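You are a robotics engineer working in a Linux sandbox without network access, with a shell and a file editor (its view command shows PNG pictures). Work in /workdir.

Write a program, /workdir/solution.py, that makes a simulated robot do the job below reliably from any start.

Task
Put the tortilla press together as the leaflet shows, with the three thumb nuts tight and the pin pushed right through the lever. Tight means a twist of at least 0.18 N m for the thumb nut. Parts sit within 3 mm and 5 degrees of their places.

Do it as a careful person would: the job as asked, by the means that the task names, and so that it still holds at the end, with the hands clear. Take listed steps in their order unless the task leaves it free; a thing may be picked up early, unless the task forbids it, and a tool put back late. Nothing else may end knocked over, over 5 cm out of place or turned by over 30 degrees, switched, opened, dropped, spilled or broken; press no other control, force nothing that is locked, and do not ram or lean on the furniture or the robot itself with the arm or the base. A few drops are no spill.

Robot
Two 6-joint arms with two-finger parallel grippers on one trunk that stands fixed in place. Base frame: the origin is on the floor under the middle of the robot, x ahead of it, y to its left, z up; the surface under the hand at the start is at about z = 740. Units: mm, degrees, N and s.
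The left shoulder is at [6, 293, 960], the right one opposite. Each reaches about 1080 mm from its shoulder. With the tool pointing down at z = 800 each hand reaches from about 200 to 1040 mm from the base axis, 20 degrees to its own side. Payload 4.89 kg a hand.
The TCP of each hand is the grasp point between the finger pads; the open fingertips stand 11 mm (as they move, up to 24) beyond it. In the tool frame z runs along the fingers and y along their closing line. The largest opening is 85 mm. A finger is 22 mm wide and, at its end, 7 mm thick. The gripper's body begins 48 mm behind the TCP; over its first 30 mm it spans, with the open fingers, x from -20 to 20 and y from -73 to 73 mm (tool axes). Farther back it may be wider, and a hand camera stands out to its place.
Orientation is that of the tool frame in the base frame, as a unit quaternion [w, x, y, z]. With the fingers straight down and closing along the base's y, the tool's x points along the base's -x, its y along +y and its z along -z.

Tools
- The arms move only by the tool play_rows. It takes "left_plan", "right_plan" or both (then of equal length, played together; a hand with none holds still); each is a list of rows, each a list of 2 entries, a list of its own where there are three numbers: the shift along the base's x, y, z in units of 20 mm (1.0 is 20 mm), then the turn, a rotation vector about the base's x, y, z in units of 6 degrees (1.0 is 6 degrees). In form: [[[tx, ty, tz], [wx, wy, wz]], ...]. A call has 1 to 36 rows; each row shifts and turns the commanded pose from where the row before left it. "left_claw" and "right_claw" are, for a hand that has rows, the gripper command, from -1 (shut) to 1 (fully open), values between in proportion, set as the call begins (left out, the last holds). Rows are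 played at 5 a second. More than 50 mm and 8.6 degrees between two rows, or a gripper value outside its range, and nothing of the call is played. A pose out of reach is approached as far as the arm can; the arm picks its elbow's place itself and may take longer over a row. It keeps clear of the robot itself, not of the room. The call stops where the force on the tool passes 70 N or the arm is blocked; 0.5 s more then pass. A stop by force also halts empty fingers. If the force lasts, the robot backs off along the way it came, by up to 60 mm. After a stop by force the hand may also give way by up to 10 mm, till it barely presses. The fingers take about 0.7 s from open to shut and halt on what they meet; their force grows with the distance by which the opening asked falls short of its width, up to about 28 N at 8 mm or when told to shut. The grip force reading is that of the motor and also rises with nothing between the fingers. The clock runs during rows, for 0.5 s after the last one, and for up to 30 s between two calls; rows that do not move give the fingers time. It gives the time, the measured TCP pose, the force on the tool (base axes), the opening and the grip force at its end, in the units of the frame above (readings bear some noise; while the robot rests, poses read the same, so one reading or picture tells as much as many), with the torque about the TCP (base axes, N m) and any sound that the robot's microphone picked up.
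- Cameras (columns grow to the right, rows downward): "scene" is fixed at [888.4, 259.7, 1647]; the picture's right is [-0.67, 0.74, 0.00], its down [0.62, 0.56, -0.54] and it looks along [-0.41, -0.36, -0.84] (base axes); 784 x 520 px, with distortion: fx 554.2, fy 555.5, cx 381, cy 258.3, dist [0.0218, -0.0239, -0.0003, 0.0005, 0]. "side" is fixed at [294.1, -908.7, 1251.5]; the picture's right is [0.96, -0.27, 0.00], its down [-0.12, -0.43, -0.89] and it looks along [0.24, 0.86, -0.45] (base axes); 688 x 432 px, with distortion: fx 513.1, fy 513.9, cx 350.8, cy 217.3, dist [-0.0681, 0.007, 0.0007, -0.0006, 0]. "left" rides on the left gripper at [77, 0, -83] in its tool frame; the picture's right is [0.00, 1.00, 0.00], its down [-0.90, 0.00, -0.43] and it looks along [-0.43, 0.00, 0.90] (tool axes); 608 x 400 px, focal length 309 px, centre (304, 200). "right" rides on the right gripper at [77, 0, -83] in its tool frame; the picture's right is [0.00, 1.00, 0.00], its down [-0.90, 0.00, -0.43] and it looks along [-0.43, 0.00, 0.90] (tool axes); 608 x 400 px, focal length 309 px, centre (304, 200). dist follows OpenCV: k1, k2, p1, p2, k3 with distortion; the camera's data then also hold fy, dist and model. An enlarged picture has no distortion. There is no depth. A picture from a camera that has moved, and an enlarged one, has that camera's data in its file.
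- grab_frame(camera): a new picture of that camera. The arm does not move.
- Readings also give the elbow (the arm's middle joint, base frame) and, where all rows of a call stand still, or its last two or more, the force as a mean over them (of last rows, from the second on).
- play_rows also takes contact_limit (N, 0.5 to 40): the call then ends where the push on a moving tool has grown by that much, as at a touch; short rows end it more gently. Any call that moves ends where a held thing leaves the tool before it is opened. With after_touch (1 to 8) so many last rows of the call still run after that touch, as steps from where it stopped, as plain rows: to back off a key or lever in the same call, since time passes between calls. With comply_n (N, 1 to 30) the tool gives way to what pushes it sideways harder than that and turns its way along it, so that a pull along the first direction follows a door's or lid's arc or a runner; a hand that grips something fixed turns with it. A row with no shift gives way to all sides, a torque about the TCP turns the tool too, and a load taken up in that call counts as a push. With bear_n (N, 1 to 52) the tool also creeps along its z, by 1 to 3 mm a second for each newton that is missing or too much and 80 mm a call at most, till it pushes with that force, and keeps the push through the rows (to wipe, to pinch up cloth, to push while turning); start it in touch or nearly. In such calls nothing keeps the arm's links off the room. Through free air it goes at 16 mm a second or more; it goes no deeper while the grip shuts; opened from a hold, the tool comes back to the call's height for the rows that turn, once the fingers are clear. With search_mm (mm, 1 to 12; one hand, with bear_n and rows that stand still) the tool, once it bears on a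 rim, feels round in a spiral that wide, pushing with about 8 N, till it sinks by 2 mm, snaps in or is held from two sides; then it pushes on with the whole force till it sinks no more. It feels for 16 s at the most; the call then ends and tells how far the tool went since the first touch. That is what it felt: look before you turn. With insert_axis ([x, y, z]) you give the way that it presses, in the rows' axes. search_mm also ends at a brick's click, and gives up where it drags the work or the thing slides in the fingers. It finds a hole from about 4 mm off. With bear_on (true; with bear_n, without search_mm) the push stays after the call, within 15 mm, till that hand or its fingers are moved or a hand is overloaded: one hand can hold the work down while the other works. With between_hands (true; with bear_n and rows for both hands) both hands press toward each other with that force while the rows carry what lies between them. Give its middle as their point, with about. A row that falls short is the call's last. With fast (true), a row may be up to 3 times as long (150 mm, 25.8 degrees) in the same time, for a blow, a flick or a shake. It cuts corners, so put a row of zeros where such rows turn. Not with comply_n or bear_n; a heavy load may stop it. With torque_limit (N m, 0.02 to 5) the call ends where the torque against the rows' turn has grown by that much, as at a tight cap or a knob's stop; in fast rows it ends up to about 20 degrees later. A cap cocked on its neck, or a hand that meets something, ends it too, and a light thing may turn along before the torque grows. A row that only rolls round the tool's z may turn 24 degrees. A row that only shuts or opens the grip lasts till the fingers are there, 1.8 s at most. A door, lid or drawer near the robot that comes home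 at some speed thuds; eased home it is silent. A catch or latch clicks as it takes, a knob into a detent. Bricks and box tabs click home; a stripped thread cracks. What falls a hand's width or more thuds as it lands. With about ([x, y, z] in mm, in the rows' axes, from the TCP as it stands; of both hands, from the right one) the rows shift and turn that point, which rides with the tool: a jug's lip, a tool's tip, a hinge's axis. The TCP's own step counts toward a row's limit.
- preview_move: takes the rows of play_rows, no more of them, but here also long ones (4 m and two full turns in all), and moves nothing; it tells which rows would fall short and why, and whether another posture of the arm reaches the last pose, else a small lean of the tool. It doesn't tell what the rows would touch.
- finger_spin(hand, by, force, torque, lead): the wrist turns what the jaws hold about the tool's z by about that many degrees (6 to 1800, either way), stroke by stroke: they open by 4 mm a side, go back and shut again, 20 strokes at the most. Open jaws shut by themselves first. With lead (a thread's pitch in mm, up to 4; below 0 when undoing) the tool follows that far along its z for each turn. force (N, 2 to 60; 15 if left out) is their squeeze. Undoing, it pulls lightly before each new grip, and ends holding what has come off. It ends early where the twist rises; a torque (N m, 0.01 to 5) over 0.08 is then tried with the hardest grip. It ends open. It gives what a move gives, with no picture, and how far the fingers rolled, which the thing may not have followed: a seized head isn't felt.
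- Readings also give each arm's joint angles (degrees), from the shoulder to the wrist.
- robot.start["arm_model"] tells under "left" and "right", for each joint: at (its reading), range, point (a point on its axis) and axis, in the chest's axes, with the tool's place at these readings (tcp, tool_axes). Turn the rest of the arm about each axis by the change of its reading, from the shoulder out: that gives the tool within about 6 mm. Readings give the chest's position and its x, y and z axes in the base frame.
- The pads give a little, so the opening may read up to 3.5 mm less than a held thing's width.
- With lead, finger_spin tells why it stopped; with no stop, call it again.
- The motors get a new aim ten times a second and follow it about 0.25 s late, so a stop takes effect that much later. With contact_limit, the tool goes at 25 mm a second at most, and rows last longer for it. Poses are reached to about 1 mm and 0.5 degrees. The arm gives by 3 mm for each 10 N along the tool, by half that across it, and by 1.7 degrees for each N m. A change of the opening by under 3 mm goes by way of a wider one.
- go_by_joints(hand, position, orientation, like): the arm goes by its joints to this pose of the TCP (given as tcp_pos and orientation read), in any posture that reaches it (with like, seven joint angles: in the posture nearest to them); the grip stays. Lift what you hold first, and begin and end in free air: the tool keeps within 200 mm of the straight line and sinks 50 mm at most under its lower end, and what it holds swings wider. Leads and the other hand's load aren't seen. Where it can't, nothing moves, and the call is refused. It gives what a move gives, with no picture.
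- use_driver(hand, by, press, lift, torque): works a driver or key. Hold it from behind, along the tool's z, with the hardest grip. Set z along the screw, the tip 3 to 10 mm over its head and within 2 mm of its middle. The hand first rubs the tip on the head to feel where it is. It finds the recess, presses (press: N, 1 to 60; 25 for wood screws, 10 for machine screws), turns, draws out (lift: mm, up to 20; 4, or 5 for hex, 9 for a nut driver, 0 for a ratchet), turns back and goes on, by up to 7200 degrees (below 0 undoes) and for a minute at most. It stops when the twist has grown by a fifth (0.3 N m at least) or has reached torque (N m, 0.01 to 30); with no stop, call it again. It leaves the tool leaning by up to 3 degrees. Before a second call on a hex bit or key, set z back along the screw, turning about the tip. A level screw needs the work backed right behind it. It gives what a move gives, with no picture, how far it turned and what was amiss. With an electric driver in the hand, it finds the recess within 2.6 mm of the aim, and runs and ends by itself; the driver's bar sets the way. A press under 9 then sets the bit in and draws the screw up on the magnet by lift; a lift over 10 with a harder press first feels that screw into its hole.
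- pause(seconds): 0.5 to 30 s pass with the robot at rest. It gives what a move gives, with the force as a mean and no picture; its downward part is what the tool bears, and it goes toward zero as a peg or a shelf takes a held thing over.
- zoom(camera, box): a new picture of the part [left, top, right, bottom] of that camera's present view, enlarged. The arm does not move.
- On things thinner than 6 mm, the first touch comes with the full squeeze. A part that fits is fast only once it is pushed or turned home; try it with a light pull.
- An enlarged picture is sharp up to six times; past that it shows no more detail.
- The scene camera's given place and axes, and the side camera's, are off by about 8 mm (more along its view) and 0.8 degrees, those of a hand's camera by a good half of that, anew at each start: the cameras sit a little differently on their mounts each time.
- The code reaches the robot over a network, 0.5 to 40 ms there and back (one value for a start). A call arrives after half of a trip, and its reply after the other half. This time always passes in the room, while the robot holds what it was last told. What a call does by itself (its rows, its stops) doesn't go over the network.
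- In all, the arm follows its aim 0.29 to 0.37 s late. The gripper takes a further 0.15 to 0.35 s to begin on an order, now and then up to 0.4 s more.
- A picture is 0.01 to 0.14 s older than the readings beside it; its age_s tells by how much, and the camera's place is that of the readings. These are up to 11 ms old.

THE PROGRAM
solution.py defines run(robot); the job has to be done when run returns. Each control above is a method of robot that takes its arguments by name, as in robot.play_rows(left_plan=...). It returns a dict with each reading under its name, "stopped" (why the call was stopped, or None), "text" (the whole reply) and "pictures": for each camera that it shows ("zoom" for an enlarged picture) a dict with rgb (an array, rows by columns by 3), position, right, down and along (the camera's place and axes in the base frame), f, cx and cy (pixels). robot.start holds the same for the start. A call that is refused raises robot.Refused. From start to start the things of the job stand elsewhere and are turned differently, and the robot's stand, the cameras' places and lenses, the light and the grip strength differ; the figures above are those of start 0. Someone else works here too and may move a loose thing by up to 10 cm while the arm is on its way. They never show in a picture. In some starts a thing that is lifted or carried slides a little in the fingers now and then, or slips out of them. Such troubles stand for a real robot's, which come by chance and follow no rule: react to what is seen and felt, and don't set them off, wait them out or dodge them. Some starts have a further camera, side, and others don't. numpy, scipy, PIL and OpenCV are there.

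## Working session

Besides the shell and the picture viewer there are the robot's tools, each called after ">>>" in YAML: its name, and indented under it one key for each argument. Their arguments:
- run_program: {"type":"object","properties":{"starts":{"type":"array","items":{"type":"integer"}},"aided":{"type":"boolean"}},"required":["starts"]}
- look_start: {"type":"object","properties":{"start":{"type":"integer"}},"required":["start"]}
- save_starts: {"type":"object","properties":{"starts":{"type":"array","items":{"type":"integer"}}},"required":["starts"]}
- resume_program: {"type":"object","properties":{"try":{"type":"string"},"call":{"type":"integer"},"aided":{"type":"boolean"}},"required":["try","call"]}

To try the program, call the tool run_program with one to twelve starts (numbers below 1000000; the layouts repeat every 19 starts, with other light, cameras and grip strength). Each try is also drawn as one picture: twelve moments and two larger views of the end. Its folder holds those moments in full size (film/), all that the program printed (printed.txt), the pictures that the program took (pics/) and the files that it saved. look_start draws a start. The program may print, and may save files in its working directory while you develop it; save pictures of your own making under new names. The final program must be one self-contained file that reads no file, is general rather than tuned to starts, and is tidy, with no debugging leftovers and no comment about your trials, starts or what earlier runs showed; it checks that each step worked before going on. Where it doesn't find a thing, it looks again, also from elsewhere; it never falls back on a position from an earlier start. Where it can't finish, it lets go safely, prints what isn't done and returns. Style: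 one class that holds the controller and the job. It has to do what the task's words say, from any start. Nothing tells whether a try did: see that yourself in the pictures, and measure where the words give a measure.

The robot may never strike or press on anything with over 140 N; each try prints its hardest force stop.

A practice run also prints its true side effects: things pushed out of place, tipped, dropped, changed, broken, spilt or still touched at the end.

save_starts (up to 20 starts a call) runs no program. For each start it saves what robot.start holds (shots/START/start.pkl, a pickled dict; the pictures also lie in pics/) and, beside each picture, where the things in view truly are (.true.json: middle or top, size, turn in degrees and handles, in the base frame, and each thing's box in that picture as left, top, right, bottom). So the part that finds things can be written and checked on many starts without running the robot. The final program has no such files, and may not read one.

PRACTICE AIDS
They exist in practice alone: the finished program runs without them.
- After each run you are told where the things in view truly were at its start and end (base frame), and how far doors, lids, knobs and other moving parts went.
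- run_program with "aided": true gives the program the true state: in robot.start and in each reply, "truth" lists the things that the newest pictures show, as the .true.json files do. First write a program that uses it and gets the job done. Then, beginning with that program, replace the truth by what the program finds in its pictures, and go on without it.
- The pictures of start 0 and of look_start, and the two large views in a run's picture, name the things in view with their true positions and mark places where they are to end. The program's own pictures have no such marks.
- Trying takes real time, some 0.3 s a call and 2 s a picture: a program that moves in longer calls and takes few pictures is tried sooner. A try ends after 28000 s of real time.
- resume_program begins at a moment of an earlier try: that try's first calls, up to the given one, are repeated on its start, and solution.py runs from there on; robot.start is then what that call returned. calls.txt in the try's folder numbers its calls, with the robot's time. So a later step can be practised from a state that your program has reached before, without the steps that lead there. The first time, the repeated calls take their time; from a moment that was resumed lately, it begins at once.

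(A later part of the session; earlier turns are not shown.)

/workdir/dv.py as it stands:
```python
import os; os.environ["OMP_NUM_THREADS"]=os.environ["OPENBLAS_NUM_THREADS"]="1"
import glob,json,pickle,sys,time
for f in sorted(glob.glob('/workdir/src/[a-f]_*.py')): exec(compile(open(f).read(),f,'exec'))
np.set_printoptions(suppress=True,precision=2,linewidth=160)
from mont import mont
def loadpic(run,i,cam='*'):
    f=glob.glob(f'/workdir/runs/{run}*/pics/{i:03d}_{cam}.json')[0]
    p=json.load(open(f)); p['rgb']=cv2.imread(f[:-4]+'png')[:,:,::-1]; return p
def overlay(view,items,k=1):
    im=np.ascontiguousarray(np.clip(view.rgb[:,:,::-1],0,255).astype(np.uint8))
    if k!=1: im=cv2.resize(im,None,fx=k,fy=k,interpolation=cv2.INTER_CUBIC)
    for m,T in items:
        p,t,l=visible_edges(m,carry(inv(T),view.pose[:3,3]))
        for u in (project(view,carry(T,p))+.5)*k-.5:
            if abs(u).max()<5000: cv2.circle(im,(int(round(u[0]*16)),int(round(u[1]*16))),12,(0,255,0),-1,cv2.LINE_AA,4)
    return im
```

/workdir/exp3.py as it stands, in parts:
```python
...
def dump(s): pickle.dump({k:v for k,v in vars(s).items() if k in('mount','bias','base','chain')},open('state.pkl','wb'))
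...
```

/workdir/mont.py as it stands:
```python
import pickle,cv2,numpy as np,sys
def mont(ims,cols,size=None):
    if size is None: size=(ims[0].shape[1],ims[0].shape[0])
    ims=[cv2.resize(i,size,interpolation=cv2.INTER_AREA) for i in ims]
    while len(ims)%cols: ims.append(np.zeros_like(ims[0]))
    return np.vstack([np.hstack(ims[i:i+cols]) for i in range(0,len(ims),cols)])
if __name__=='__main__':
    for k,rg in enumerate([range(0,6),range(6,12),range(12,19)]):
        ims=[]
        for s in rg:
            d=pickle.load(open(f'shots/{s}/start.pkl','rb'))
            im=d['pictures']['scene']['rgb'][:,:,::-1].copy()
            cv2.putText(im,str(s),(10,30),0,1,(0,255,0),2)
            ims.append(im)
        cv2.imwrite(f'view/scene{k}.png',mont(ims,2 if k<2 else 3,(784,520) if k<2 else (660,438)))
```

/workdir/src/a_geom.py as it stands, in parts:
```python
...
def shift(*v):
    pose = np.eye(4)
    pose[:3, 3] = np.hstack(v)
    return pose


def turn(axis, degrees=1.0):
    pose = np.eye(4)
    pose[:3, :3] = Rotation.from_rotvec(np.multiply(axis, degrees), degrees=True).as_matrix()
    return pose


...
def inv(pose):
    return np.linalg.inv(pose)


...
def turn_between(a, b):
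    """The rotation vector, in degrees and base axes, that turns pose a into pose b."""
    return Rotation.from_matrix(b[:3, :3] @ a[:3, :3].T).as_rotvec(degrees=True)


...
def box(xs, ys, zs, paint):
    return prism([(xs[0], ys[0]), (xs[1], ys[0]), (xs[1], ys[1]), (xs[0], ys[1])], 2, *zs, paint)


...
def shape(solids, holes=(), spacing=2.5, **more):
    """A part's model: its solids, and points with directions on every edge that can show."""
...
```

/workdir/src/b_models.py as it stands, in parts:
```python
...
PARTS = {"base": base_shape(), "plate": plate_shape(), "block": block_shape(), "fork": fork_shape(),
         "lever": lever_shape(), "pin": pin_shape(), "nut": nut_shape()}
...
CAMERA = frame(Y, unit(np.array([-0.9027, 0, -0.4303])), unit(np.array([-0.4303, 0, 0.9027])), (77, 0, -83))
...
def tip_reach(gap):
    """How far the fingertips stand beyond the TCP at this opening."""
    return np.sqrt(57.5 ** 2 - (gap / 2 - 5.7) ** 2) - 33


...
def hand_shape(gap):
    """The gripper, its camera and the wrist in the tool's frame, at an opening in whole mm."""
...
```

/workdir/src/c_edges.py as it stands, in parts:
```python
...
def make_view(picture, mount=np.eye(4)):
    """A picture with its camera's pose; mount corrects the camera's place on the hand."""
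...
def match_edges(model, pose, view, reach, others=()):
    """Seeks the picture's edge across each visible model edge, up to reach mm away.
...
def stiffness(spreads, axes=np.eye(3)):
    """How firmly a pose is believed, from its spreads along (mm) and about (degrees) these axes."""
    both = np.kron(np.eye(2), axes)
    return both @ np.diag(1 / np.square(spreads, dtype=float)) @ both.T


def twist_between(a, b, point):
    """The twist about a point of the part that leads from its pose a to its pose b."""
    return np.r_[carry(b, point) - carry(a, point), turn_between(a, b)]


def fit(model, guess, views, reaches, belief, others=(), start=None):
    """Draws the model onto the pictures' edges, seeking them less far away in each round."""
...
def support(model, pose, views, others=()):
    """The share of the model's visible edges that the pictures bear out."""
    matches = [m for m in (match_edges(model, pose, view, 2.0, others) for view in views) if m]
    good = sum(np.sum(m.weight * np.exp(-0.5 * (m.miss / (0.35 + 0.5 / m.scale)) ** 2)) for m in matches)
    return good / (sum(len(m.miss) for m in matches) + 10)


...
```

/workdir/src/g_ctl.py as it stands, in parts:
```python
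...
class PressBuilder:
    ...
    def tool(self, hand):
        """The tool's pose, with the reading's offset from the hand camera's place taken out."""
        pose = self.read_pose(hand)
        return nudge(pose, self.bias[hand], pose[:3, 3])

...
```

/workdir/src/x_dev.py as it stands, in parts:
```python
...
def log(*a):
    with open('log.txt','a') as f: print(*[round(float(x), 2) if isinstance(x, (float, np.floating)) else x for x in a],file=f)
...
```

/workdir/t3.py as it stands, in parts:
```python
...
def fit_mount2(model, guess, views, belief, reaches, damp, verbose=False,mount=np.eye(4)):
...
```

>>> run_program:
  starts: [29,30,31,32,33,34,35,36,37]
  aided: true

```text
start 29: the program ran to its end; ended at 62 s after 49 calls; force stops 0; side effects: none; picture: runs/011_start29/film.png
truly, at the start (base frame, mm): tortilla press base middle [581.0, 80.0, 773.0], turned -92.0 degrees; pressing plate middle [548.0, 297.0, 774.0], turned -90.0 degrees; hinge block middle [710.0, 296.0, 754.0], turned -90.0 degrees; lever fork middle [723.0, -106.0, 788.0], turned -70.0 degrees; press lever middle [609.0, -255.0, 759.0], turned -91.0 degrees; lever pin middle [650.0, -131.0, 766.0], turned 179.0 degrees; thumb nut middle [514.0, -83.0, 756.0], turned 79.0 degrees; thumb nut middle [556.0, -205.0, 756.0], turned -144.0 degrees; thumb nut middle [474.0, -141.0, 756.0], turned 111.0 degrees; notched parts board middle [610.0, -167.0, 753.0], turned -91.0 degrees; plain parts board middle [595.0, 297.0, 744.0], turned -90.0 degrees; press leaflet middle [924.0, 13.0, 873.0], turned -78.0 degrees
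truly, at the end (base frame, mm): tortilla press base middle [581.0, 80.0, 773.0], turned -92.0 degrees; pressing plate middle [548.0, 297.0, 774.0], turned -90.0 degrees; hinge block middle [710.0, 296.0, 754.0], turned -90.0 degrees; lever fork middle [723.0, -106.0, 788.0], turned -70.0 degrees; press lever middle [609.0, -255.0, 759.0], turned -91.0 degrees; lever pin middle [650.0, -131.0, 766.0], turned 179.0 degrees; thumb nut middle [514.0, -83.0, 756.0], turned 79.0 degrees; thumb nut middle [556.0, -205.0, 756.0], turned -144.0 degrees; thumb nut middle [474.0, -141.0, 756.0], turned 111.0 degrees; plain parts board middle [595.0, 297.0, 744.0], turned -90.0 degrees

start 30: the program ran to its end; ended at 61 s after 49 calls; force stops 0; side effects: none; picture: runs/011_start30/film.png
truly, at the start (base frame, mm): tortilla press base middle [702.0, 61.0, 773.0], turned 94.0 degrees; pressing plate middle [604.0, 320.0, 774.0], turned -90.0 degrees; hinge block middle [766.0, 320.0, 754.0], turned -90.0 degrees; lever fork middle [764.0, -148.0, 788.0], turned -87.0 degrees; press lever middle [656.0, -267.0, 759.0], turned -87.0 degrees; lever pin middle [688.0, -140.0, 766.0], turned -177.0 degrees; thumb nut middle [600.0, -119.0, 756.0], turned 115.0 degrees; thumb nut middle [666.0, -217.0, 756.0], turned -51.0 degrees; thumb nut middle [493.0, -170.0, 756.0], turned -91.0 degrees; plain parts board middle [651.0, 320.0, 744.0], turned -90.0 degrees; notched parts board middle [650.0, -179.0, 753.0], turned -87.0 degrees; press leaflet middle [956.0, 29.0, 873.0], turned -89.0 degrees
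truly, at the end (base frame, mm): tortilla press base middle [702.0, 61.0, 773.0], turned 94.0 degrees; pressing plate middle [604.0, 320.0, 774.0], turned -90.0 degrees; hinge block middle [766.0, 320.0, 754.0], turned -90.0 degrees; lever fork middle [764.0, -148.0, 788.0], turned -87.0 degrees; press lever middle [656.0, -267.0, 759.0], turned -87.0 degrees; lever pin middle [688.0, -140.0, 766.0], turned -177.0 degrees; thumb nut middle [600.0, -119.0, 756.0], turned 115.0 degrees; thumb nut middle [666.0, -217.0, 756.0], turned -51.0 degrees; thumb nut middle [493.0, -170.0, 756.0], turned -91.0 degrees; plain parts board middle [651.0, 320.0, 744.0], turned -90.0 degrees

start 31: the program ran to its end; ended at 62 s after 49 calls; force stops 0; side effects: none; picture: runs/011_start31/film.png
truly, at the start (base frame, mm): tortilla press base middle [595.0, 71.0, 773.0], turned -88.0 degrees; pressing plate middle [549.0, 294.0, 774.0], turned -88.0 degrees; hinge block middle [710.0, 300.0, 754.0], turned -88.0 degrees; lever fork middle [718.0, -148.0, 788.0], turned -93.0 degrees; press lever middle [612.0, -279.0, 759.0], turned -79.0 degrees; lever pin middle [643.0, -132.0, 766.0], turned 177.0 degrees; thumb nut middle [570.0, -72.0, 756.0], turned -158.0 degrees; thumb nut middle [613.0, -207.0, 756.0], turned 27.0 degrees; thumb nut middle [460.0, -134.0, 756.0], turned -81.0 degrees; plain parts board middle [595.0, 296.0, 744.0], turned -88.0 degrees; notched parts board middle [602.0, -167.0, 753.0], turned -93.0 degrees
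truly, at the end (base frame, mm): tortilla press base middle [595.0, 71.0, 773.0], turned -88.0 degrees; pressing plate middle [549.0, 294.0, 774.0], turned -88.0 degrees; hinge block middle [710.0, 300.0, 754.0], turned -88.0 degrees; lever fork middle [718.0, -148.0, 788.0], turned -93.0 degrees; press lever middle [612.0, -279.0, 759.0], turned -79.0 degrees; lever pin middle [643.0, -132.0, 766.0], turned 177.0 degrees; thumb nut middle [570.0, -72.0, 756.0], turned -158.0 degrees; thumb nut middle [613.0, -207.0, 756.0], turned 27.0 degrees; thumb nut middle [460.0, -134.0, 756.0], turned -81.0 degrees; plain parts board middle [595.0, 296.0, 744.0], turned -88.0 degrees

start 32: the program ran to its end; ended at 62 s after 49 calls; force stops 0; side effects: none; picture: runs/011_start32/film.png
truly, at the start (base frame, mm): tortilla press base middle [573.0, 20.0, 773.0], turned -89.0 degrees; pressing plate middle [536.0, 247.0, 774.0], turned -89.0 degrees; hinge block middle [698.0, 250.0, 754.0], turned -89.0 degrees; lever fork middle [719.0, -74.0, 777.0], turned -175.0 degrees; press lever middle [600.0, -315.0, 759.0], turned -87.0 degrees; lever pin middle [631.0, -189.0, 766.0], turned -177.0 degrees; thumb nut middle [523.0, -130.0, 756.0], turned 7.0 degrees; thumb nut middle [520.0, -248.0, 756.0], turned -160.0 degrees; thumb nut middle [468.0, -232.0, 756.0], turned 3.0 degrees; notched parts board middle [594.0, -228.0, 753.0], turned -87.0 degrees; plain parts board middle [583.0, 248.0, 744.0], turned -89.0 degrees
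truly, at the end (base frame, mm): tortilla press base middle [573.0, 20.0, 773.0], turned -89.0 degrees; pressing plate middle [536.0, 247.0, 774.0], turned -89.0 degrees; hinge block middle [698.0, 250.0, 754.0], turned -89.0 degrees; lever fork middle [719.0, -74.0, 777.0], turned -175.0 degrees; press lever middle [600.0, -315.0, 759.0], turned -87.0 degrees; lever pin middle [631.0, -189.0, 766.0], turned -177.0 degrees; thumb nut middle [523.0, -130.0, 756.0], turned 7.0 degrees; thumb nut middle [520.0, -248.0, 756.0], turned -160.0 degrees; thumb nut middle [468.0, -232.0, 756.0], turned 3.0 degrees; plain parts board middle [583.0, 248.0, 744.0], turned -89.0 degrees; notched parts board middle [594.0, -228.0, 753.0], turned -87.0 degrees

start 33: the program ran to its end; ended at 62 s after 49 calls; force stops 0; side effects: none; picture: runs/011_start33/film.png
truly, at the start (base frame, mm): tortilla press base middle [550.0, 68.0, 773.0], turned -85.0 degrees; pressing plate middle [435.0, 301.0, 774.0], turned -91.0 degrees; hinge block middle [597.0, 299.0, 754.0], turned -91.0 degrees; lever fork middle [657.0, -125.0, 788.0], turned 75.0 degrees; press lever middle [503.0, -394.0, 751.0], turned 73.0 degrees; lever pin middle [545.0, -131.0, 766.0], turned 180.0 degrees; thumb nut middle [486.0, -106.0, 756.0], turned -179.0 degrees; thumb nut middle [498.0, -171.0, 756.0], turned -177.0 degrees; thumb nut middle [420.0, -135.0, 756.0], turned -33.0 degrees; notched parts board middle [506.0, -168.0, 753.0], turned -90.0 degrees; plain parts board middle [482.0, 300.0, 744.0], turned -91.0 degrees
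truly, at the end (base frame, mm): tortilla press base middle [550.0, 68.0, 773.0], turned -85.0 degrees; pressing plate middle [435.0, 301.0, 774.0], turned -91.0 degrees; hinge block middle [597.0, 299.0, 754.0], turned -91.0 degrees; lever fork middle [657.0, -125.0, 788.0], turned 75.0 degrees; press lever middle [503.0, -394.0, 751.0], turned 73.0 degrees; lever pin middle [545.0, -131.0, 766.0], turned 180.0 degrees; thumb nut middle [486.0, -106.0, 756.0], turned -179.0 degrees; thumb nut middle [498.0, -171.0, 756.0], turned -177.0 degrees; thumb nut middle [420.0, -135.0, 756.0], turned -33.0 degrees; plain parts board middle [482.0, 300.0, 744.0], turned -91.0 degrees; notched parts board middle [506.0, -168.0, 753.0], turned -90.0 degrees

start 34: the program ran to its end; ended at 63 s after 49 calls; force stops 0; side effects: none; picture: runs/011_start34/film.png
truly, at the start (base frame, mm): tortilla press base middle [642.0, -62.0, 773.0], turned -94.0 degrees; pressing plate middle [538.0, 169.0, 774.0], turned -90.0 degrees; hinge block middle [699.0, 168.0, 754.0], turned -90.0 degrees; lever fork middle [817.0, -350.0, 785.0], turned -15.0 degrees; press lever middle [556.0, -439.0, 759.0], turned 77.0 degrees; lever pin middle [652.0, -294.0, 766.0], turned -177.0 degrees; thumb nut middle [474.0, -239.0, 756.0], turned 149.0 degrees; thumb nut middle [509.0, -338.0, 756.0], turned -177.0 degrees; thumb nut middle [428.0, -269.0, 748.0], turned -9.0 degrees; plain parts board middle [584.0, 169.0, 744.0], turned -90.0 degrees; notched parts board middle [615.0, -333.0, 753.0], turned -87.0 degrees; press leaflet middle [932.0, -75.0, 873.0], turned -93.0 degrees
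truly, at the end (base frame, mm): tortilla press base middle [642.0, -62.0, 773.0], turned -94.0 degrees; pressing plate middle [538.0, 169.0, 774.0], turned -90.0 degrees; hinge block middle [699.0, 168.0, 754.0], turned -90.0 degrees; lever fork middle [817.0, -350.0, 785.0], turned -15.0 degrees; press lever middle [556.0, -439.0, 759.0], turned 77.0 degrees; lever pin middle [652.0, -294.0, 766.0], turned -177.0 degrees; thumb nut middle [474.0, -239.0, 756.0], turned 149.0 degrees; thumb nut middle [509.0, -338.0, 756.0], turned -177.0 degrees; thumb nut middle [428.0, -269.0, 748.0], turned -9.0 degrees; notched parts board middle [615.0, -333.0, 753.0], turned -87.0 degrees; plain parts board middle [584.0, 169.0, 744.0], turned -90.0 degrees

start 35: the program ran to its end; ended at 61 s after 49 calls; force stops 0; side effects: none; picture: runs/011_start35/film.png
truly, at the start (base frame, mm): tortilla press base middle [436.0, 80.0, 773.0], turned -88.0 degrees; pressing plate middle [383.0, 302.0, 774.0], turned -86.0 degrees; hinge block middle [544.0, 312.0, 754.0], turned -86.0 degrees; lever fork middle [506.0, -357.0, 780.0], turned 172.0 degrees; press lever middle [453.0, -258.0, 759.0], turned -90.0 degrees; lever pin middle [490.0, -133.0, 766.0], turned -180.0 degrees; thumb nut middle [398.0, -82.0, 756.0], turned -21.0 degrees; thumb nut middle [399.0, -141.0, 756.0], turned 122.0 degrees; thumb nut middle [351.0, -115.0, 756.0], turned -88.0 degrees; plain parts board middle [429.0, 305.0, 744.0], turned -86.0 degrees; press leaflet middle [788.0, 17.0, 873.0], turned -83.0 degrees; notched parts board middle [451.0, -170.0, 753.0], turned -90.0 degrees
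truly, at the end (base frame, mm): tortilla press base middle [436.0, 80.0, 773.0], turned -88.0 degrees; pressing plate middle [383.0, 302.0, 774.0], turned -86.0 degrees; hinge block middle [544.0, 312.0, 754.0], turned -86.0 degrees; lever fork middle [506.0, -357.0, 780.0], turned 172.0 degrees; press lever middle [453.0, -258.0, 759.0], turned -90.0 degrees; lever pin middle [490.0, -133.0, 766.0], turned -180.0 degrees; thumb nut middle [398.0, -82.0, 756.0], turned -21.0 degrees; thumb nut middle [399.0, -141.0, 756.0], turned 122.0 degrees; thumb nut middle [351.0, -115.0, 756.0], turned -88.0 degrees; plain parts board middle [429.0, 305.0, 744.0], turned -86.0 degrees; notched parts board middle [451.0, -170.0, 753.0], turned -90.0 degrees

start 36: the program ran to its end; ended at 61 s after 49 calls; force stops 0; side effects: none; picture: runs/011_start36/film.png
truly, at the start (base frame, mm): tortilla press base middle [491.0, -15.0, 773.0], turned -90.0 degrees; pressing plate middle [431.0, 214.0, 774.0], turned -89.0 degrees; hinge block middle [593.0, 218.0, 754.0], turned -89.0 degrees; lever fork middle [630.0, -207.0, 788.0], turned -112.0 degrees; press lever middle [501.0, -362.0, 759.0], turned -89.0 degrees; lever pin middle [537.0, -237.0, 766.0], turned -179.0 degrees; thumb nut middle [462.0, -200.0, 756.0], turned 91.0 degrees; thumb nut middle [429.0, -311.0, 756.0], turned -164.0 degrees; thumb nut middle [348.0, -226.0, 756.0], turned -100.0 degrees; notched parts board middle [498.0, -274.0, 753.0], turned -89.0 degrees; press leaflet middle [832.0, -68.0, 873.0], turned -79.0 degrees; plain parts board middle [478.0, 215.0, 744.0], turned -89.0 degrees
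truly, at the end (base frame, mm): tortilla press base middle [491.0, -15.0, 773.0], turned -90.0 degrees; pressing plate middle [431.0, 214.0, 774.0], turned -89.0 degrees; hinge block middle [593.0, 218.0, 754.0], turned -89.0 degrees; lever fork middle [630.0, -207.0, 788.0], turned -112.0 degrees; press lever middle [501.0, -362.0, 759.0], turned -89.0 degrees; lever pin middle [537.0, -237.0, 766.0], turned -179.0 degrees; thumb nut middle [462.0, -200.0, 756.0], turned 91.0 degrees; thumb nut middle [429.0, -311.0, 756.0], turned -164.0 degrees; thumb nut middle [348.0, -226.0, 756.0], turned -100.0 degrees; notched parts board middle [498.0, -274.0, 753.0], turned -89.0 degrees; plain parts board middle [478.0, 215.0, 744.0], turned -89.0 degrees

start 37: the program ran to its end; ended at 62 s after 49 calls; force stops 0; side effects: none; picture: runs/011_start37/film.png
truly, at the start (base frame, mm): tortilla press base middle [491.0, 25.0, 773.0], turned -94.0 degrees; pressing plate middle [454.0, 270.0, 774.0], turned -90.0 degrees; hinge block middle [616.0, 270.0, 754.0], turned -90.0 degrees; lever fork middle [667.0, -223.0, 788.0], turned -7.0 degrees; press lever middle [451.0, -383.0, 756.0], turned 127.0 degrees; lever pin middle [554.0, -186.0, 766.0], turned -179.0 degrees; thumb nut middle [466.0, -126.0, 756.0], turned -131.0 degrees; thumb nut middle [446.0, -238.0, 756.0], turned -115.0 degrees; thumb nut middle [322.0, -204.0, 748.0], turned -1.0 degrees; plain parts board middle [501.0, 270.0, 744.0], turned -90.0 degrees; press leaflet middle [818.0, 30.0, 873.0], turned -91.0 degrees; notched parts board middle [516.0, -224.0, 753.0], turned -89.0 degrees
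truly, at the end (base frame, mm): tortilla press base middle [491.0, 25.0, 773.0], turned -94.0 degrees; pressing plate middle [454.0, 270.0, 774.0], turned -90.0 degrees; hinge block middle [616.0, 270.0, 754.0], turned -90.0 degrees; lever fork middle [667.0, -223.0, 788.0], turned -7.0 degrees; press lever middle [451.0, -383.0, 756.0], turned 127.0 degrees; lever pin middle [554.0, -186.0, 766.0], turned -179.0 degrees; thumb nut middle [466.0, -126.0, 756.0], turned -131.0 degrees; thumb nut middle [446.0, -238.0, 756.0], turned -115.0 degrees; thumb nut middle [322.0, -204.0, 748.0], turned -1.0 degrees; plain parts board middle [501.0, 270.0, 744.0], turned -90.0 degrees; notched parts board middle [516.0, -224.0, 753.0], turned -89.0 degrees
```

```bash
cd /workdir; mkdir -p data; for s in $(seq 19 37); do cp runs/0*_start$s/data.pkl data/$((s-19)).pkl; done; cat runs/01[01]*/log.txt; du -sh data
```

```text
318M	datacat: 'runs/01[01]*/log.txt': No such file or directory
```

```bash
cd /workdir; cat >> dv.py <<'E'
NAMES={'tortilla press base':'base','pressing plate':'plate','hinge block':'block','lever fork':'fork','press lever':'lever','lever pin':'pin','thumb nut':'nut'}
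def data(k): return pickle.load(open(f'/workdir/data/{k}.pkl','rb'))
def hview(r,mount=np.eye(4)):
    v=make_view(r['pic'],mount); v.tool=v.told@inv(CAMERA); v.blockers=[(hand_shape(round(r['gap'])).in_view,v.tool)]; return v
E
cat > t5.py <<'E'
from dv import *
def white(rgb):
    c=rgb[::4,::4].reshape(-1,3).astype(float); c=c[(c.min(1)>50)&(c.max(1)<245)]
    l=np.log(c/c[:,1:2]); m=np.zeros(3)
    for s in (.15,.12,.1,.08,.06,.05,.05,.04,.04):
        w=np.exp(-.5*((l-m)**2).sum(1)/s**2); m=w@l/w.sum()
    return np.exp(m)
ims=[]
for k in range(19):
    d=data(k); R=[r for r in d['rec'] if r['kind']=='survey']
    W=[white(r['pic']['rgb']) for r in R]; print(k,' '.join(f'{w[0]:.2f},{w[2]:.2f}' for w in W))
    r=R[1 if k%2 else 5]; ims.append(np.ascontiguousarray(r['pic']['rgb'][:,:,::-1]))
cv2.imwrite('view/a.png',mont(ims,4,(456,300)))
E
python t5.py
```

```text
0 1.12,0.89 1.12,0.89 1.14,0.87 1.11,0.87 1.12,0.87 1.11,0.88
1 1.05,0.95 1.05,0.95 1.05,0.94 1.05,0.92 1.06,0.91 1.05,0.92
2 1.12,0.90 1.12,0.89 1.13,0.88 1.12,0.89 1.12,0.89 1.11,0.90
3 1.02,0.96 1.03,0.96 1.03,0.95 1.03,0.96 1.02,0.96 1.02,0.97
4 1.11,0.91 1.11,0.91 1.12,0.90 1.12,0.90 1.12,0.89 1.11,0.91
5 1.06,0.96 1.06,0.95 1.07,0.94 1.10,0.91 1.10,0.90 1.10,0.91
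6 1.06,0.90 1.07,0.90 1.08,0.88 1.08,0.91 1.09,0.91 1.08,0.92
7 1.09,0.91 1.09,0.91 1.11,0.90 1.10,0.91 1.11,0.90 1.09,0.91
8 1.05,0.99 1.05,0.99 1.06,0.97 1.07,0.94 1.08,0.93 1.08,0.94
9 1.10,0.91 1.11,0.90 1.11,0.90 1.11,0.89 1.11,0.89 1.10,0.90
10 1.05,1.01 1.06,1.01 1.06,1.01 1.02,0.99 1.02,0.99 1.01,1.00
11 1.08,0.90 1.08,0.89 1.09,0.89 1.12,0.88 1.12,0.88 1.11,0.89
12 1.10,0.91 1.10,0.91 1.11,0.90 1.06,0.92 1.07,0.92 1.05,0.93
13 1.06,0.90 1.06,0.90 1.07,0.89 1.10,0.91 1.10,0.90 1.09,0.91
14 1.05,0.98 1.05,0.97 1.06,0.96 1.08,0.95 1.09,0.95 1.07,0.96
15 1.08,0.92 1.08,0.92 1.09,0.91 1.05,0.92 1.05,0.92 1.05,0.92
16 1.15,0.87 1.16,0.87 1.17,0.86 1.11,0.89 1.11,0.88 1.09,0.90
17 1.08,0.92 1.08,0.91 1.10,0.90 1.12,0.90 1.13,0.89 1.11,0.90
18 1.11,0.88 1.12,0.87 1.13,0.87 1.20,0.83 1.21,0.82 1.18,0.84
```

View /workdir/view/a.png

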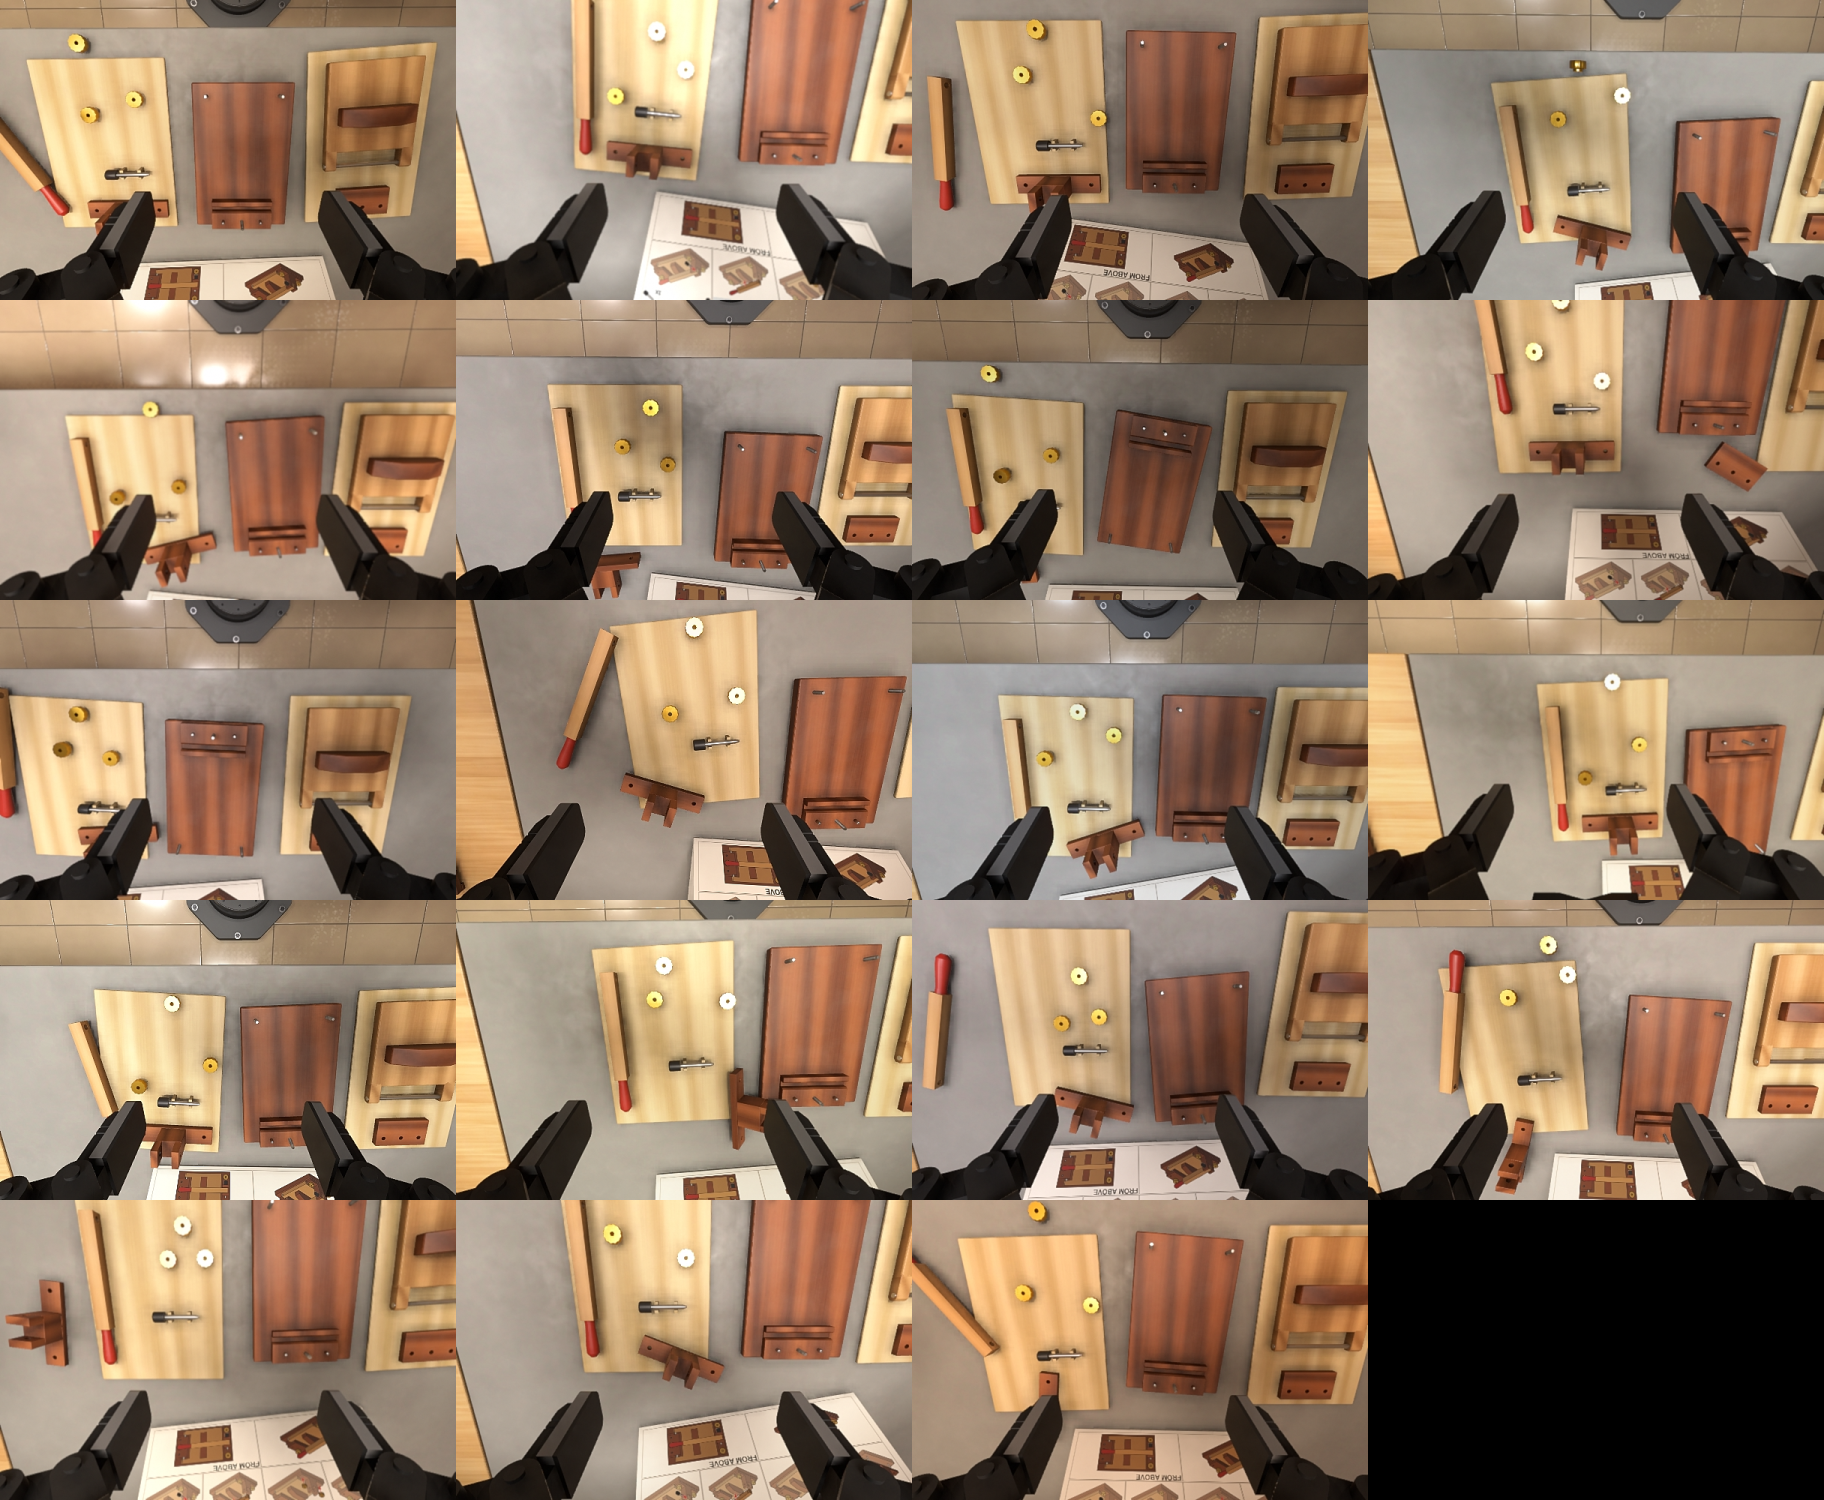

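```bash
cd /workdir; cat > t6.py <<'E'
exec(open('t3.py').read().split("for hand,idx")[0])
out={}
for k in range(19):
    d=data(k); b=[t for t in d['truth'] if t['name'].endswith('base')][0]
    g=shift(b['centre'][0],b['centre'][1],740)@turn(Z,b['yaw']+90)
    for h in ('right','left'):
        vs=[hview(r) for r in d['rec'] if r['kind']=='base' and r['hand']==h]
        best=None
        for tr in range(4):
            m0=np.eye(4) if tr==0 else shift(np.random.randn(3)*3)@turn(np.random.randn(3)*.3)
            T,M,sd=fit_mount2(PARTS['base'],g,vs,stiffness([1,1,1,.01,.01,.5]),[12,12,10,10,8,8,6,6,5,4,3,2,2,2,1.5,1,1,1,1],1,mount=m0)
            s=support(PARTS['base'],T,vs)
            if best is None or s>best[0]: best=(s,T,M)
            if s>.78: break
        s,T,M=best; out[k,h]=best
        print(k,h[0],tr,round(s,2),twist_between(g,T,np.zeros(3))[[0,1,2,5]],M[:3,3],turn_between(np.eye(4),M))
pickle.dump(out,open('cal0.pkl','wb'))
E
python t6.py
```

```text
0 r 0 0.85 [-0.69 -1.94 -0.54  0.31] [-4.22  2.85  2.24] [ 0.08 -0.04 -0.65]
0 l 0 0.85 [-0.74 -0.28  1.64  0.42] [-5.12  0.91 -2.9 ] [-0.13  0.09 -0.33]
1 r 0 0.8 [-0.08  0.46  0.14  0.09] [-3.84  5.62  0.86] [ 0.23 -0.26 -0.3 ]
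1 l 0 0.85 [-0.27 -0.7   0.89  0.27] [-2.53 -1.03 -2.01] [ 0.17  0.54 -0.43]
2 r 0 0.85 [-0.45 -0.11  0.24  0.05] [-0.36 -2.5  -2.13] [-0.01 -0.06 -0.54]
2 l 0 0.85 [0.93 0.44 0.81 0.04] [-8.47  0.85  1.21] [0.39 0.3  0.11]
3 r 0 0.85 [ 0.83 -0.4   0.01 -0.03] [3.33 0.7  1.2 ] [-0.45 -0.   -0.38]
3 l 0 0.85 [ 0.06  0.74  1.34 -0.07] [ 1.41 -2.43 -5.96] [ 0.12 -0.17  0.22]
4 r 0 0.86 [-0.22  0.65  0.04  0.32] [ 2.06 -0.21  4.43] [ 0.71 -0.41  0.02]
4 l 0 0.81 [-0.19 -0.54  1.05  0.44] [-3.33 -2.15 -4.97] [-0.52 -0.42  0.15]
5 r 0 0.86 [ 0.3  -0.5   0.18  0.15] [-6.34  0.63 -5.71] [ 0.25  0.47 -0.23]
5 l 0 0.86 [-0.88 -0.04  1.32  0.56] [ 0.86 -0.09 -1.05] [ 0.18  0.08 -0.39]
6 r 0 0.86 [ 0.1  -0.42 -0.2  -0.28] [ 2.36  0.85 -7.41] [-0.37  0.17 -0.07]
6 l 0 0.85 [-0.84 -0.36  0.92 -0.54] [ 2.13 -0.08 -9.28] [-0.02  0.1  -0.33]
7 r 0 0.84 [-1.14  0.33  0.12 -0.16] [-3.83 -1.25 -3.08] [-0.39  0.58 -0.17]
7 l 0 0.88 [ 0.4  -0.    1.03 -0.39] [-1.84 -1.55  7.54] [ 0.05 -0.31  0.09]
8 r 0 0.82 [-0.91 -0.98  0.23  0.47] [-3.1   0.3   0.36] [-0.06  0.36  0.11]
8 l 2 0.84 [ 0.23  0.03  1.29 -0.43] [-1.43 -1.05 -6.91] [1.02 0.06 0.72]
9 r 0 0.87 [ 0.18  0.75 -0.13  0.11] [ 5.13 -2.63  6.84] [-0.09  0.19  0.12]
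9 l 0 0.86 [-0.03 -0.74  0.82  0.57] [ 2.99 -3.05  6.85] [ 0.28 -0.13 -0.27]
10 r 0 0.85 [-1.06  0.07 -0.62  0.34] [-6.01 -0.44 -4.34] [-0.06 -0.    0.52]
10 l 3 0.85 [0.16 0.87 1.28 0.68] [-0.1  -4.2   2.64] [ 0.44  0.3  -0.13]
11 r 0 0.84 [ 0.17 -1.03 -0.42 -0.19] [  2.8    2.15 -11.  ] [-0.25  0.13 -0.28]
11 l 0 0.84 [-0.63  0.09  0.92 -1.06] [ 6.56 -0.46 -7.43] [-0.24 -0.15  0.8 ]
12 r 0 0.85 [ 0.78 -0.74  0.01  0.36] [-2.47  1.82 -1.83] [ 0.16  0.45 -0.46]
12 l 0 0.85 [-0.43 -0.05  1.43  0.01] [ 3.61 -4.71 -9.09] [ 0.31 -0.36  0.1 ]
13 r 0 0.86 [-1.31  0.32 -0.7  -0.34] [ 5.59 -0.94  4.12] [ 0.7  -0.71  0.73]
13 l 0 0.86 [0.05 0.62 1.28 0.17] [ 1.86  6.05 -0.41] [ 0.48 -0.08 -0.03]
14 r 0 0.82 [-0.01 -0.82  0.09 -0.09] [-0.5  -1.63 -6.82] [-0.03 -0.37  0.05]
14 l 0 0.83 [0.07 0.75 1.48 0.08] [ 2.   -1.35 -7.91] [ 0.04 -0.07 -0.28]
15 r 1 0.85 [ 1.11 -0.54  0.49  0.49] [ 3.5  -3.84 -2.98] [ 0.39 -0.09  0.07]
15 l 0 0.83 [-0.05  0.13  1.23  0.67] [-1.33  1.7  -6.5 ] [ 0.47  0.27 -0.66]
16 r 0 0.85 [ 0.03  0.68 -0.1  -0.51] [-1.4  -0.32 -2.83] [ 0.34 -0.37  0.51]
16 l 0 0.84 [-0.49 -0.4   0.85  0.03] [-2.13  1.72 -0.55] [-0.01 -0.47 -0.  ]
17 r 0 0.86 [-0.13  0.44  0.    0.21] [-3.32  1.04  5.17] [-0.48  0.08 -0.21]
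17 l 0 0.86 [-0.43 -1.07  1.26  0.25] [ 2.37 -1.45 -5.24] [-0.49  0.28 -0.01]
18 r 0 0.87 [-0.88 -1.04 -0.23 -0.54] [  3.69   3.05 -12.89] [ 0.36 -0.   -0.36]
18 l 0 0.85 [-0.35  0.23  1.25 -0.15] [-1.82 -1.27 -2.64] [-0.06 -0.22 -0.3 ]
```

```bash
cd /workdir; cat > t7.py <<'E'
from dv import *
cal=pickle.load(open('cal0.pkl','rb'))
def pads(gap,a=1.9,b=7.3,near=37.2,far=2.8,c=0.0):
    t=tip_reach(gap); E=[]
    for s in(-1,1):
        y0,y1,y2=s*(gap/2+a),s*(gap/2+b),s*(gap/2+c)
        E+=[((11,y0,t-near+1),(11,y0,t-far-1)),((11,y1,t-near+1),(11,y1,t-far-1)),((11,y0+s*.7,t-near),(11,y1-s*.7,t-near)),((11,y0+s*.7,t-far),(11,y1-s*.7,t-far)),((-11,y2,t-near+2),(-11,y2,t-6))]
    return shape([box((-1,1),(-1,1),(-200,-199),'black')],[[(np.array(p,float),np.array(q,float)) for p,q in E]],spacing=1)
res={};tw=[]
for k in range(19):
    d=data(k)
    for h in ('right','left'):
        M=cal[k,h][2]
        for r in d['rec']:
            if r['kind']=='pads' and r['hand']==h:
                v=hview(r,M); v.blockers=[]; P=pads(r['gap'])
                T=fit(P,v.tool,[v],(1.5,1,1,1),stiffness([1,1,1,.01,.01,.01]))
                tw.append([k,h=='left',round(r['gap'],-1),*(inv(v.tool)@T)[:3,3],support(P,T,[v])])
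                m=match_edges(P,v.tool@shift(0,(inv(v.tool)@T)[1,3],0),v,1.2)
                for l in np.unique(m.line):
                    q=m.line==l; j=(l-12)%5; ac=m.across[q]@v.tool[:3,:3]; ax=[1,1,2,2,1][j]; sg=(-1 if l-12<5 else 1) if ax==1 else 1
                    res.setdefault((round(r['gap'],-1),j),[]).append(np.median(m.miss[q]/ac[:,ax]*sg))
for key in sorted(res): print(key,np.median(res[key]).round(2),np.percentile(res[key],[10,90]))
tw=np.array(tw)
for g in (30,60,80):
    for h in (0,1):
        q=tw[(np.abs(tw[:,2]-g)<11)&(tw[:,1]==h)]; print(g,h,q[:,3:].mean(0),q[:,3:].std(0))
E
python t7.py
```

```text
(30.0, np.int64(0)) -0.1 [-0.26  0.05]
(30.0, np.int64(1)) -0.36 [-0.52 -0.19]
(30.0, np.int64(2)) -1.1 [-1.45 -0.03]
(30.0, np.int64(3)) -1.2 [-1.68 -0.37]
(30.0, np.int64(4)) 0.22 [0.01 0.39]
(60.0, np.int64(0)) 0.05 [-0.07  0.26]
(60.0, np.int64(1)) -0.2 [-0.37  0.01]
(60.0, np.int64(2)) -0.78 [-1.38  0.02]
(60.0, np.int64(3)) -1.13 [-1.67 -0.16]
(60.0, np.int64(4)) 0.36 [0.15 0.54]
(80.0, np.int64(0)) 0.35 [0.18 0.54]
(80.0, np.int64(1)) 0.23 [0.03 0.51]
(80.0, np.int64(2)) -0.33 [-1.03  0.34]
(80.0, np.int64(3)) -0.61 [-1.64 -0.31]
(80.0, np.int64(4)) 0.68 [0.32 0.88]
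(90.0, np.int64(0)) 0.21 [0.06 0.41]
(90.0, np.int64(1)) 0.01 [-0.21  0.17]
(90.0, np.int64(2)) -0.44 [-1.27  0.3 ]
(90.0, np.int64(3)) -1.05 [-1.74  0.05]
(90.0, np.int64(4)) 0.51 [0.32 0.63]
30 0 [-0.59 -0.07 -0.33  0.86] [0.41 0.21 0.58 0.02]
30 1 [-0.61  0.05 -0.43  0.86] [0.35 0.2  0.48 0.02]
60 0 [ 0.06 -0.08 -0.98  0.85] [0.25 0.19 0.53 0.01]
60 1 [-0.05  0.06 -1.04  0.85] [0.23 0.19 0.32 0.02]
80 0 [ 0.26 -0.1  -1.14  0.84] [0.24 0.2  0.6  0.05]
80 1 [ 0.28  0.08 -1.22  0.84] [0.26 0.15 0.46 0.02]
```

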